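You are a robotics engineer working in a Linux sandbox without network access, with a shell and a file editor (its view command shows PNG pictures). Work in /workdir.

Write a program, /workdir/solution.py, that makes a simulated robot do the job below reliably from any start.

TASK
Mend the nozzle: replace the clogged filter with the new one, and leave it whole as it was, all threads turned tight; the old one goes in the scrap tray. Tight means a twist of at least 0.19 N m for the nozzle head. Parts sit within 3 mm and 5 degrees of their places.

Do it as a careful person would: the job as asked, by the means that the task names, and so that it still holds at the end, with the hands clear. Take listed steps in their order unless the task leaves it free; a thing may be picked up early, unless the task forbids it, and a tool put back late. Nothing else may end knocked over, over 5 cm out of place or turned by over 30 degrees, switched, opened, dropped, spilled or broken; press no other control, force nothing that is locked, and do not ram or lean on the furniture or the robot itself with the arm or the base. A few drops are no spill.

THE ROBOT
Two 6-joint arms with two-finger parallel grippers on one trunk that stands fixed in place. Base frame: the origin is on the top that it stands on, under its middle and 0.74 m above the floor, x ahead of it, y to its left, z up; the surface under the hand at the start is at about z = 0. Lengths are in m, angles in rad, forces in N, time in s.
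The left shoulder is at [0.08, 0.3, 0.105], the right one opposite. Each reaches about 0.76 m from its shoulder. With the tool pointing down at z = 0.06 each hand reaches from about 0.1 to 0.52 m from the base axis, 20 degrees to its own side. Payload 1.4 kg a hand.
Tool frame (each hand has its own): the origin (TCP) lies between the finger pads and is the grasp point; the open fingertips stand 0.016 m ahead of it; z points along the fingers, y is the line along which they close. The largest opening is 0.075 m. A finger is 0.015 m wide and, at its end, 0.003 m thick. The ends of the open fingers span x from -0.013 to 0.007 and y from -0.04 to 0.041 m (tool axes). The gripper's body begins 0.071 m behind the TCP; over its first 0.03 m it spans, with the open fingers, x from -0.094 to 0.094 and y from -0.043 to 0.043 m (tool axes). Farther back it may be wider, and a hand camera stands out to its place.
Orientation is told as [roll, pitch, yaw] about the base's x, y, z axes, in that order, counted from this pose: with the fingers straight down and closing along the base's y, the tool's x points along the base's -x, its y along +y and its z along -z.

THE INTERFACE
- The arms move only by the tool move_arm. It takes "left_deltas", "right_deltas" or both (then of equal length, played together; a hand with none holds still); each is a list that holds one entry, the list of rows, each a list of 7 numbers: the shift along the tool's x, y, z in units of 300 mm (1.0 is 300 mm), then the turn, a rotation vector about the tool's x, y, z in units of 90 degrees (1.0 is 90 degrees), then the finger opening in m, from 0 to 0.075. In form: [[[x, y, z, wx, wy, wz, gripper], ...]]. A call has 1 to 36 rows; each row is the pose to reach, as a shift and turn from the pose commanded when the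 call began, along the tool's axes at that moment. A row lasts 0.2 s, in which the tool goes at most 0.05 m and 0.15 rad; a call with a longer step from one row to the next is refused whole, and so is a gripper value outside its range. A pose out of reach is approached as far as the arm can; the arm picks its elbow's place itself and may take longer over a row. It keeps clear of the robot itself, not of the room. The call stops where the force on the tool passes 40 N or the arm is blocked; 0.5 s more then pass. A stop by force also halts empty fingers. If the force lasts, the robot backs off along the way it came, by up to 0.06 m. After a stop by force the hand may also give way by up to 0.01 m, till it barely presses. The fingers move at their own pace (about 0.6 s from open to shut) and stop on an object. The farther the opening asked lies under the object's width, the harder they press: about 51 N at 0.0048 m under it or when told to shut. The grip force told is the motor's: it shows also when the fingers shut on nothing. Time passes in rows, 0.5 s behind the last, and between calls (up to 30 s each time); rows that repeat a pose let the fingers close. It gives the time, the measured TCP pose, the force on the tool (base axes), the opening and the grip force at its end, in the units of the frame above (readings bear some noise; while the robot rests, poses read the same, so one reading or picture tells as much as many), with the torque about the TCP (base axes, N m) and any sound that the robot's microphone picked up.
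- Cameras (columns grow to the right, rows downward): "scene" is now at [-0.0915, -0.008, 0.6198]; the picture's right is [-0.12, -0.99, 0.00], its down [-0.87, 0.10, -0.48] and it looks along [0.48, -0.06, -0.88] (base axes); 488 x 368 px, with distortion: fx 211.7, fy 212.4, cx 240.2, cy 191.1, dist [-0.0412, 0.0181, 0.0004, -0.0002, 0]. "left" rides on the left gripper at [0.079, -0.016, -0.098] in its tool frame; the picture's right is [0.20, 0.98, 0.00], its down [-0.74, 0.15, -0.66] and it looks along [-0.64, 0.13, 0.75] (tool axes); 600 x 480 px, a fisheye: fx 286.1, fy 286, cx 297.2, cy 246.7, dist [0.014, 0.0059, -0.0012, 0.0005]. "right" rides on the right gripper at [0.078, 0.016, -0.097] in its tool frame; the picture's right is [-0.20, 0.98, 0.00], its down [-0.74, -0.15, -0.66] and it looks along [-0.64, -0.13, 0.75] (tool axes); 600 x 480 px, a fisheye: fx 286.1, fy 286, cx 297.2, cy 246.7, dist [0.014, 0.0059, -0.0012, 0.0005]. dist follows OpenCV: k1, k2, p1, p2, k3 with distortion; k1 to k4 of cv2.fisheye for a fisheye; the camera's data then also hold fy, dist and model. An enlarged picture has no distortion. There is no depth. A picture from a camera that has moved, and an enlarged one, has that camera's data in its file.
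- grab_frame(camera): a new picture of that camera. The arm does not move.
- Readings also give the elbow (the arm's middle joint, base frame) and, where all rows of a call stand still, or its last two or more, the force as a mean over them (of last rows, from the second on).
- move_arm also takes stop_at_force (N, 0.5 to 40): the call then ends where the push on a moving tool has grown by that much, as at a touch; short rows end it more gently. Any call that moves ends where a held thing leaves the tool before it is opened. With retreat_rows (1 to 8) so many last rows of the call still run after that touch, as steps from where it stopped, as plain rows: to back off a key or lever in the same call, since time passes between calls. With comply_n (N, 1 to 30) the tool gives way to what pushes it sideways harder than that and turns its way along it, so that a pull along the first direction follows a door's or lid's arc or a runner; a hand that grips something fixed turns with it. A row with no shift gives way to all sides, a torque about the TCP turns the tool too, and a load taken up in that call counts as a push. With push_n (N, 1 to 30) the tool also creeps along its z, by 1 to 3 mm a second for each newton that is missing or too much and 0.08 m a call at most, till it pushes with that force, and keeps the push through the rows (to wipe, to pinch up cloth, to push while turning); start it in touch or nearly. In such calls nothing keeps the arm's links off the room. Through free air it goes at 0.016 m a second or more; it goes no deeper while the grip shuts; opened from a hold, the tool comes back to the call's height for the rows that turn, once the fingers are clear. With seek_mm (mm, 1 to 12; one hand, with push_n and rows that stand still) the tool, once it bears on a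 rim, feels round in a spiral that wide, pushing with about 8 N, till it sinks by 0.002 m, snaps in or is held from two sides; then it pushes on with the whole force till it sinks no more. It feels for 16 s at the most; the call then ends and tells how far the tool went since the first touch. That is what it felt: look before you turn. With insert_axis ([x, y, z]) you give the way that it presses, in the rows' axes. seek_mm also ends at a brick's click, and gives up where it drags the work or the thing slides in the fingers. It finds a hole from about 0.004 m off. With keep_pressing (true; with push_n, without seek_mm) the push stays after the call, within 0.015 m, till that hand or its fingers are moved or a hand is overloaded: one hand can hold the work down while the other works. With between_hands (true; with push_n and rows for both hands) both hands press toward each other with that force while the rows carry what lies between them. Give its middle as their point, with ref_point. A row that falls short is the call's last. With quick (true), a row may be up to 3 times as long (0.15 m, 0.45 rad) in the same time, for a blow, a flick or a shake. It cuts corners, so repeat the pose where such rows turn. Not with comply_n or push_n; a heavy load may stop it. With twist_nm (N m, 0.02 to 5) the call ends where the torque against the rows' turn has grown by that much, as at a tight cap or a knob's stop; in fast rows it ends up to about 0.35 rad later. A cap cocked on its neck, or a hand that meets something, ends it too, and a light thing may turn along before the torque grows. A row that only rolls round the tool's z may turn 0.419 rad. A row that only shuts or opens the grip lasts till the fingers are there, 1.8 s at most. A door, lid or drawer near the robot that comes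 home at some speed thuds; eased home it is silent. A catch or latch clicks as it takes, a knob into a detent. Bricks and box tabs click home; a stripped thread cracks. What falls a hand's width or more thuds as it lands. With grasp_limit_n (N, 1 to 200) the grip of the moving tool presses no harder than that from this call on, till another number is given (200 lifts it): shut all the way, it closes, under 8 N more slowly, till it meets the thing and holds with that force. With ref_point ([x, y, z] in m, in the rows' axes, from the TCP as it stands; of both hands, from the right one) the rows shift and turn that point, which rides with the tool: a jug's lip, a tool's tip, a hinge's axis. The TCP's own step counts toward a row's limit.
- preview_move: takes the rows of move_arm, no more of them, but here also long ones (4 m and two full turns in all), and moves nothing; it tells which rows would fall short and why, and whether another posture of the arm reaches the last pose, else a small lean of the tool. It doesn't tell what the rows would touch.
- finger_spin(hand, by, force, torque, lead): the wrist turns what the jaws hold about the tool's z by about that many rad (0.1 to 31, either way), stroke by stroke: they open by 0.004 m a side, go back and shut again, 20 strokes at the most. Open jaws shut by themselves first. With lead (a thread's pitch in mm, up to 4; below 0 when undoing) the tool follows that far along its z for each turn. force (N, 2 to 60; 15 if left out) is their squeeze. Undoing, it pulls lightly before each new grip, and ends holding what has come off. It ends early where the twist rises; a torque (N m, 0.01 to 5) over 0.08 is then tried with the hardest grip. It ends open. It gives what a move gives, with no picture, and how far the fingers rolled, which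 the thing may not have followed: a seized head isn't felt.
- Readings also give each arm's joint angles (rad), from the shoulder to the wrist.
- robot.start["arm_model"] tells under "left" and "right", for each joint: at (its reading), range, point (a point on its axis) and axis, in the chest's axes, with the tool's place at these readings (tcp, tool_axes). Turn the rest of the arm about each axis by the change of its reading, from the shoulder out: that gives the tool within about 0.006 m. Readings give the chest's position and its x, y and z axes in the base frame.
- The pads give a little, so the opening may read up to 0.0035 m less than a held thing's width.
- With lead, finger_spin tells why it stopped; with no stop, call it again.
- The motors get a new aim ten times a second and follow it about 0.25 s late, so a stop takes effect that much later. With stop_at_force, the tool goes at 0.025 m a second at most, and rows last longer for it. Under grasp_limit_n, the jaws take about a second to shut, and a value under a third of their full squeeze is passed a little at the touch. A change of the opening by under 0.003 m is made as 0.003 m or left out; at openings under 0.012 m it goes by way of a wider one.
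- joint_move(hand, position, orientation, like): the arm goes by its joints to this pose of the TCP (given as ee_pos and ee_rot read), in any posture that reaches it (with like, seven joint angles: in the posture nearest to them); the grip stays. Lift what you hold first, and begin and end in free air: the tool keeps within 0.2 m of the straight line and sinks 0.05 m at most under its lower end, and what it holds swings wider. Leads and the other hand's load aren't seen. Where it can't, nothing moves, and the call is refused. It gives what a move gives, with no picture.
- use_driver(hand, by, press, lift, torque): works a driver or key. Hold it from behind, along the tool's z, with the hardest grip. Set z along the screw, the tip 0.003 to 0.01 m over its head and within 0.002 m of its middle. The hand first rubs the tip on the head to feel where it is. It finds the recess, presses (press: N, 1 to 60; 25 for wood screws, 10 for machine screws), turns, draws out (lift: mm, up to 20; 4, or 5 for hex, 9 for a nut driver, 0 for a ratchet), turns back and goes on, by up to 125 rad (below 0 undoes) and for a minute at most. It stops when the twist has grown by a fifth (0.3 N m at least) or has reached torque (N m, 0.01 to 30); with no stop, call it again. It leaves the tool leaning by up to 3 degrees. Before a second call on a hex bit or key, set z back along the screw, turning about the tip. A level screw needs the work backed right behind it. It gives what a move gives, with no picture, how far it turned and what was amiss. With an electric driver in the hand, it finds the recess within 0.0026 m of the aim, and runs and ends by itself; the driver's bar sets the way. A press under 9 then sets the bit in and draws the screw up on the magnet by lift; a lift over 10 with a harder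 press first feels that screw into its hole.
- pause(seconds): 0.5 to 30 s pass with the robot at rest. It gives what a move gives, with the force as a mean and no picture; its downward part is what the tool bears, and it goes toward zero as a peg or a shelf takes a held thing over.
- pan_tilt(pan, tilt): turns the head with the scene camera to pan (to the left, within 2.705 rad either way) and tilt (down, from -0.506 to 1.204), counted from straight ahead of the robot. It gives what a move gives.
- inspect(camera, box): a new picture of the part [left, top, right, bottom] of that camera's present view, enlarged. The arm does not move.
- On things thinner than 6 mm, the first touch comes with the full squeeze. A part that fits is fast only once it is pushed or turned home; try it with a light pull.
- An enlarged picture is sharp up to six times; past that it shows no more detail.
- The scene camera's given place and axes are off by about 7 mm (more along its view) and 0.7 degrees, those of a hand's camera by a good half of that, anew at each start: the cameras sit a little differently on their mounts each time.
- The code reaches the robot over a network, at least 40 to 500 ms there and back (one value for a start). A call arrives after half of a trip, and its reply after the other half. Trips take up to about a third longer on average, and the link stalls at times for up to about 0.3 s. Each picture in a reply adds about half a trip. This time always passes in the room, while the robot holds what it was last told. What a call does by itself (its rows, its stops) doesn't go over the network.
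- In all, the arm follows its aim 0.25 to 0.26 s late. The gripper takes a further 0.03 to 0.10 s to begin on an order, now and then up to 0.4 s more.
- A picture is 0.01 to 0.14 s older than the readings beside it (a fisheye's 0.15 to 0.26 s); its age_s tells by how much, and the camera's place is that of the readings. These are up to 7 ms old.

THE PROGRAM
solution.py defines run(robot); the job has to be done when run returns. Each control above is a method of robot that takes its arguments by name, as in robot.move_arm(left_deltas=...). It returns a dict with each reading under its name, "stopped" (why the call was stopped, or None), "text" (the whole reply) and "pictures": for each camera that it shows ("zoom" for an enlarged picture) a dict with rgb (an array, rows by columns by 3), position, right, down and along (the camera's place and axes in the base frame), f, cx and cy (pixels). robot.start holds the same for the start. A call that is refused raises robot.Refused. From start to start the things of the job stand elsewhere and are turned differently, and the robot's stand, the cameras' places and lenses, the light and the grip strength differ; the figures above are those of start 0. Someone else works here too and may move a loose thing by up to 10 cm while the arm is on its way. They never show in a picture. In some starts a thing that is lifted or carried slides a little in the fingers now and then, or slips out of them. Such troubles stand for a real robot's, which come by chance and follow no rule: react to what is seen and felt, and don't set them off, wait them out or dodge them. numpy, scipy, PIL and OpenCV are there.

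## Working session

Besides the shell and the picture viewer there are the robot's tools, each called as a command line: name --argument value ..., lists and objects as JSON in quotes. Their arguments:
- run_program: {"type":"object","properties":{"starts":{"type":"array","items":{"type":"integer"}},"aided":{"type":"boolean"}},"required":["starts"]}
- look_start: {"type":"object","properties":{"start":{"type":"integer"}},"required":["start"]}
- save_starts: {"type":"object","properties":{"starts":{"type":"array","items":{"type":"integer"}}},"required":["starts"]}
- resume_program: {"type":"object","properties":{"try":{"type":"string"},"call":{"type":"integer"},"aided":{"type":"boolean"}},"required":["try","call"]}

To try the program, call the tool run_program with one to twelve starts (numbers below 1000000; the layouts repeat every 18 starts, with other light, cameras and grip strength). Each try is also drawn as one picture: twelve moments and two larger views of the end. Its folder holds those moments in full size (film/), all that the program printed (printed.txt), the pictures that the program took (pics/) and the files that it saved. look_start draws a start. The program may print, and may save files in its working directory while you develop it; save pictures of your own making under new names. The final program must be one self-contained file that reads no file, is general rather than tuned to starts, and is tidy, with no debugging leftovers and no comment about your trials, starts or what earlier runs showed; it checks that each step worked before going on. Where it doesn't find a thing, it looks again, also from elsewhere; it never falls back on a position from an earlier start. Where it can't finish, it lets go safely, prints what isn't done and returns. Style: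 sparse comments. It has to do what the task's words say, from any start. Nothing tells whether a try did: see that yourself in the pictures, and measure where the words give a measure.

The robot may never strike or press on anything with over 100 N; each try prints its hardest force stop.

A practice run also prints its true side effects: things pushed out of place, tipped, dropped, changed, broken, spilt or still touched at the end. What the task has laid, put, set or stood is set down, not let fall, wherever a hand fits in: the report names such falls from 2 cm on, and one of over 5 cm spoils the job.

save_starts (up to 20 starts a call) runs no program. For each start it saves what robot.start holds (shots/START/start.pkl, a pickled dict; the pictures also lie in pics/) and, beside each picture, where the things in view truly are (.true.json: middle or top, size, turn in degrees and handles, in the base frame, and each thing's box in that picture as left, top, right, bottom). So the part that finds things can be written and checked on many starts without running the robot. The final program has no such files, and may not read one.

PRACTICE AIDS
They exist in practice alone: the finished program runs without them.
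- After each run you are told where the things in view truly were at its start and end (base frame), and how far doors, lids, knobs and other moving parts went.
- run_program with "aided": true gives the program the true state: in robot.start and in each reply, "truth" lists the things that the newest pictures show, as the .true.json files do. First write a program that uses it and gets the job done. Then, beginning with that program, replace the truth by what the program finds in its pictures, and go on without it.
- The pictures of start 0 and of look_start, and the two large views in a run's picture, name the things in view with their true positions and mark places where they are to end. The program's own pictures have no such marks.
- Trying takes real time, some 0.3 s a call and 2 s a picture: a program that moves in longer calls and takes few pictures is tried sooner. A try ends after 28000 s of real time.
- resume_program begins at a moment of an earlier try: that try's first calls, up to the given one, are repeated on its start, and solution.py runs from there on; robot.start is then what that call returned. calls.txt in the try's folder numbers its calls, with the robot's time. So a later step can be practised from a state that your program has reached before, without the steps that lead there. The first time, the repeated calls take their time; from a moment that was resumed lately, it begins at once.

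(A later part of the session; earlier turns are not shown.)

```bash
cd /workdir && python - <<'E'
import cv2, glob, numpy as np
rows=[]
for s in ['032_start72','032_start73','033_start106','032_start82','033_start89']:
    fs=sorted(glob.glob(f'runs/{s}/film/*.png'))
    print(s,[f.split('/')[-1] for f in fs], cv2.imread(fs[0]).shape)
E
ls runs/032_start72/pics | head -30
```

```text
032_start72 ['00_0s.png', '01_50s.png', '02_108s.png', '03_161s.png', '04_206s.png', '05_271s.png', '06_374s.png', '07_470s.png', '08_587s.png', '09_732s.png', '10_947s.png', '11_1107s.png'] (400, 640, 3)
032_start73 ['00_0s.png', '01_46s.png', '02_124s.png', '03_165s.png', '04_212s.png', '05_307s.png', '06_394s.png', '07_554s.png', '08_684s.png', '09_848s.png', '10_1159s.png', '11_1248s.png'] (400, 640, 3)
033_start106 ['00_0s.png', '01_47s.png', '02_96s.png', '03_131s.png', '04_167s.png', '05_216s.png', '06_276s.png', '07_356s.png', '08_447s.png', '09_588s.png', '10_726s.png', '11_843s.png'] (400, 640, 3)
032_start82 ['00_0s.png', '01_48s.png', '02_105s.png', '03_147s.png', '04_200s.png', '05_262s.png', '06_352s.png', '07_452s.png', '08_561s.png', '09_663s.png', '10_824s.png', '11_967s.png'] (400, 640, 3)
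033_start89 ['00_0s.png', '01_47s.png', '02_115s.png', '03_149s.png', '04_190s.png', '05_253s.png', '06_344s.png', '07_429s.png', '08_543s.png', '09_674s.png', '10_877s.png', '11_1027s.png'] (400, 640, 3)
000_left.json
000_left.png
000_right.json
000_right.png
000_scene.json
000_scene.png
005_scene.json
005_scene.png
006_zoom.json
006_zoom.png
007_zoom.json
007_zoom.png
008_zoom.json
008_zoom.png
009_zoom.json
009_zoom.png
010_zoom.json
010_zoom.png
011_zoom.json
011_zoom.png
012_zoom.json
012_zoom.png
013_zoom.json
013_zoom.png
014_zoom.json
014_zoom.png
016_zoom.json
016_zoom.png
017_zoom.json
017_zoom.png
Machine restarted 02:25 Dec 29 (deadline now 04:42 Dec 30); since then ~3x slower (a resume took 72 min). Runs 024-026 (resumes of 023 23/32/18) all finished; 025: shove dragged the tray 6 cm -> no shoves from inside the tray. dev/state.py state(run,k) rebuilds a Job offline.
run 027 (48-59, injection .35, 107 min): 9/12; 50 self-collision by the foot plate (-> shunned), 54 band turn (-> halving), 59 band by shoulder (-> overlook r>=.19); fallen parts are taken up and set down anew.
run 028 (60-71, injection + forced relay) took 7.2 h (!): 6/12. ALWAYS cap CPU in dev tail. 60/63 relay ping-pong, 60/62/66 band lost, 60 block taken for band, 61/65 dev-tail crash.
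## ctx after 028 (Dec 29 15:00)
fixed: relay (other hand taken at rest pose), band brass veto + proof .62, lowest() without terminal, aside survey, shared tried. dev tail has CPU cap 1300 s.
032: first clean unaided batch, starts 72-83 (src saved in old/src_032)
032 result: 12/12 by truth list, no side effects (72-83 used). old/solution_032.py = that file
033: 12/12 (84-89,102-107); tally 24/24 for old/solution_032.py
```

View /workdir/runs/032_start72/film.png

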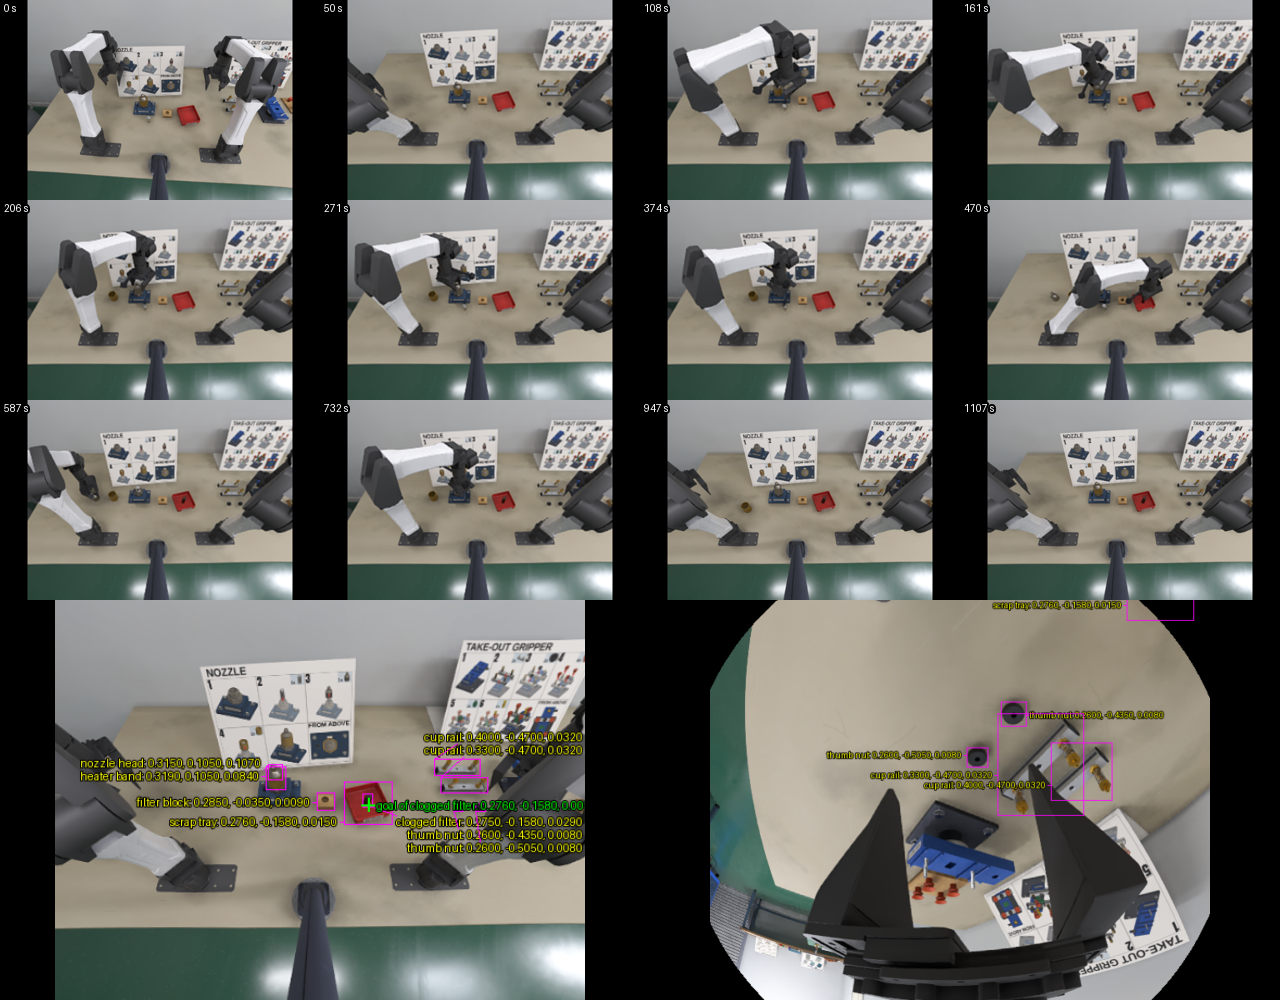

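```bash
cd /workdir && python - <<'E'
import cv2, glob, numpy as np
rows=[]
for s in ['032_start73','033_start106','032_start82','033_start89']:
    fs=sorted(glob.glob(f'runs/{s}/film/*.png'))[6:]
    r=[]
    for f in fs:
        i=cv2.imread(f)[130:330,130:400]
        i=cv2.resize(i,(297,220),interpolation=cv2.INTER_CUBIC)
        cv2.putText(i,s[9:]+' '+f.split('/')[-1][3:-4],(3,14),0,.5,(0,255,255),1)
        r.append(i)
    rows.append(np.hstack(r))
cv2.imwrite('m1.png',np.vstack(rows))
E
```

```text
(no output)
```

View /workdir/m1.png

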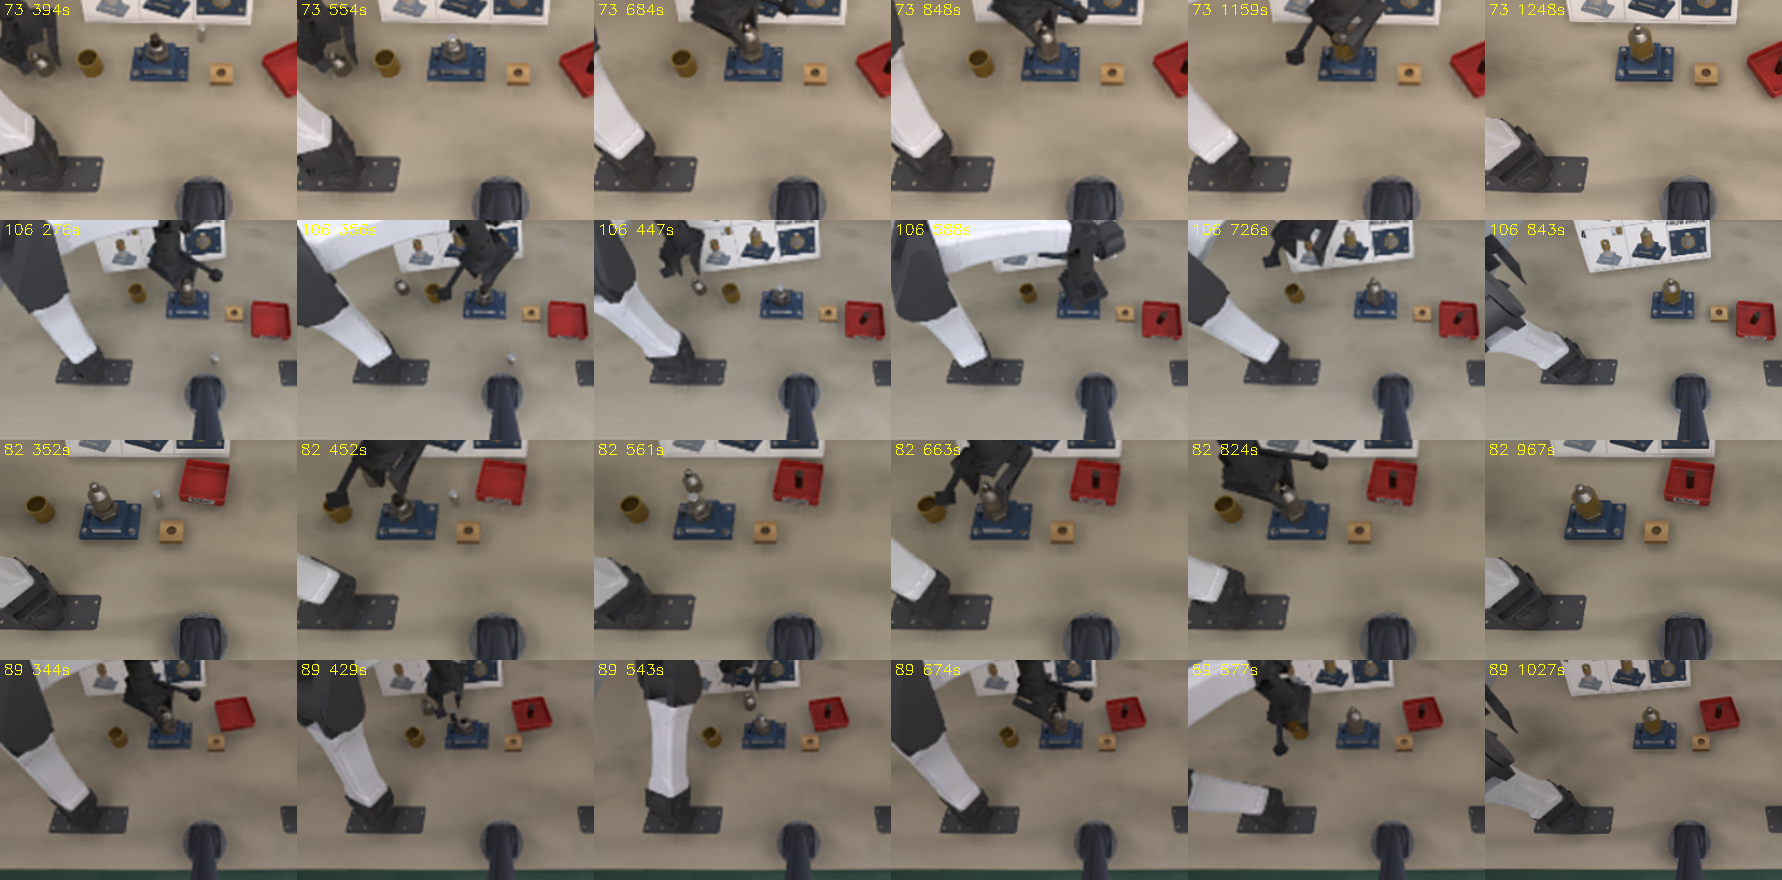

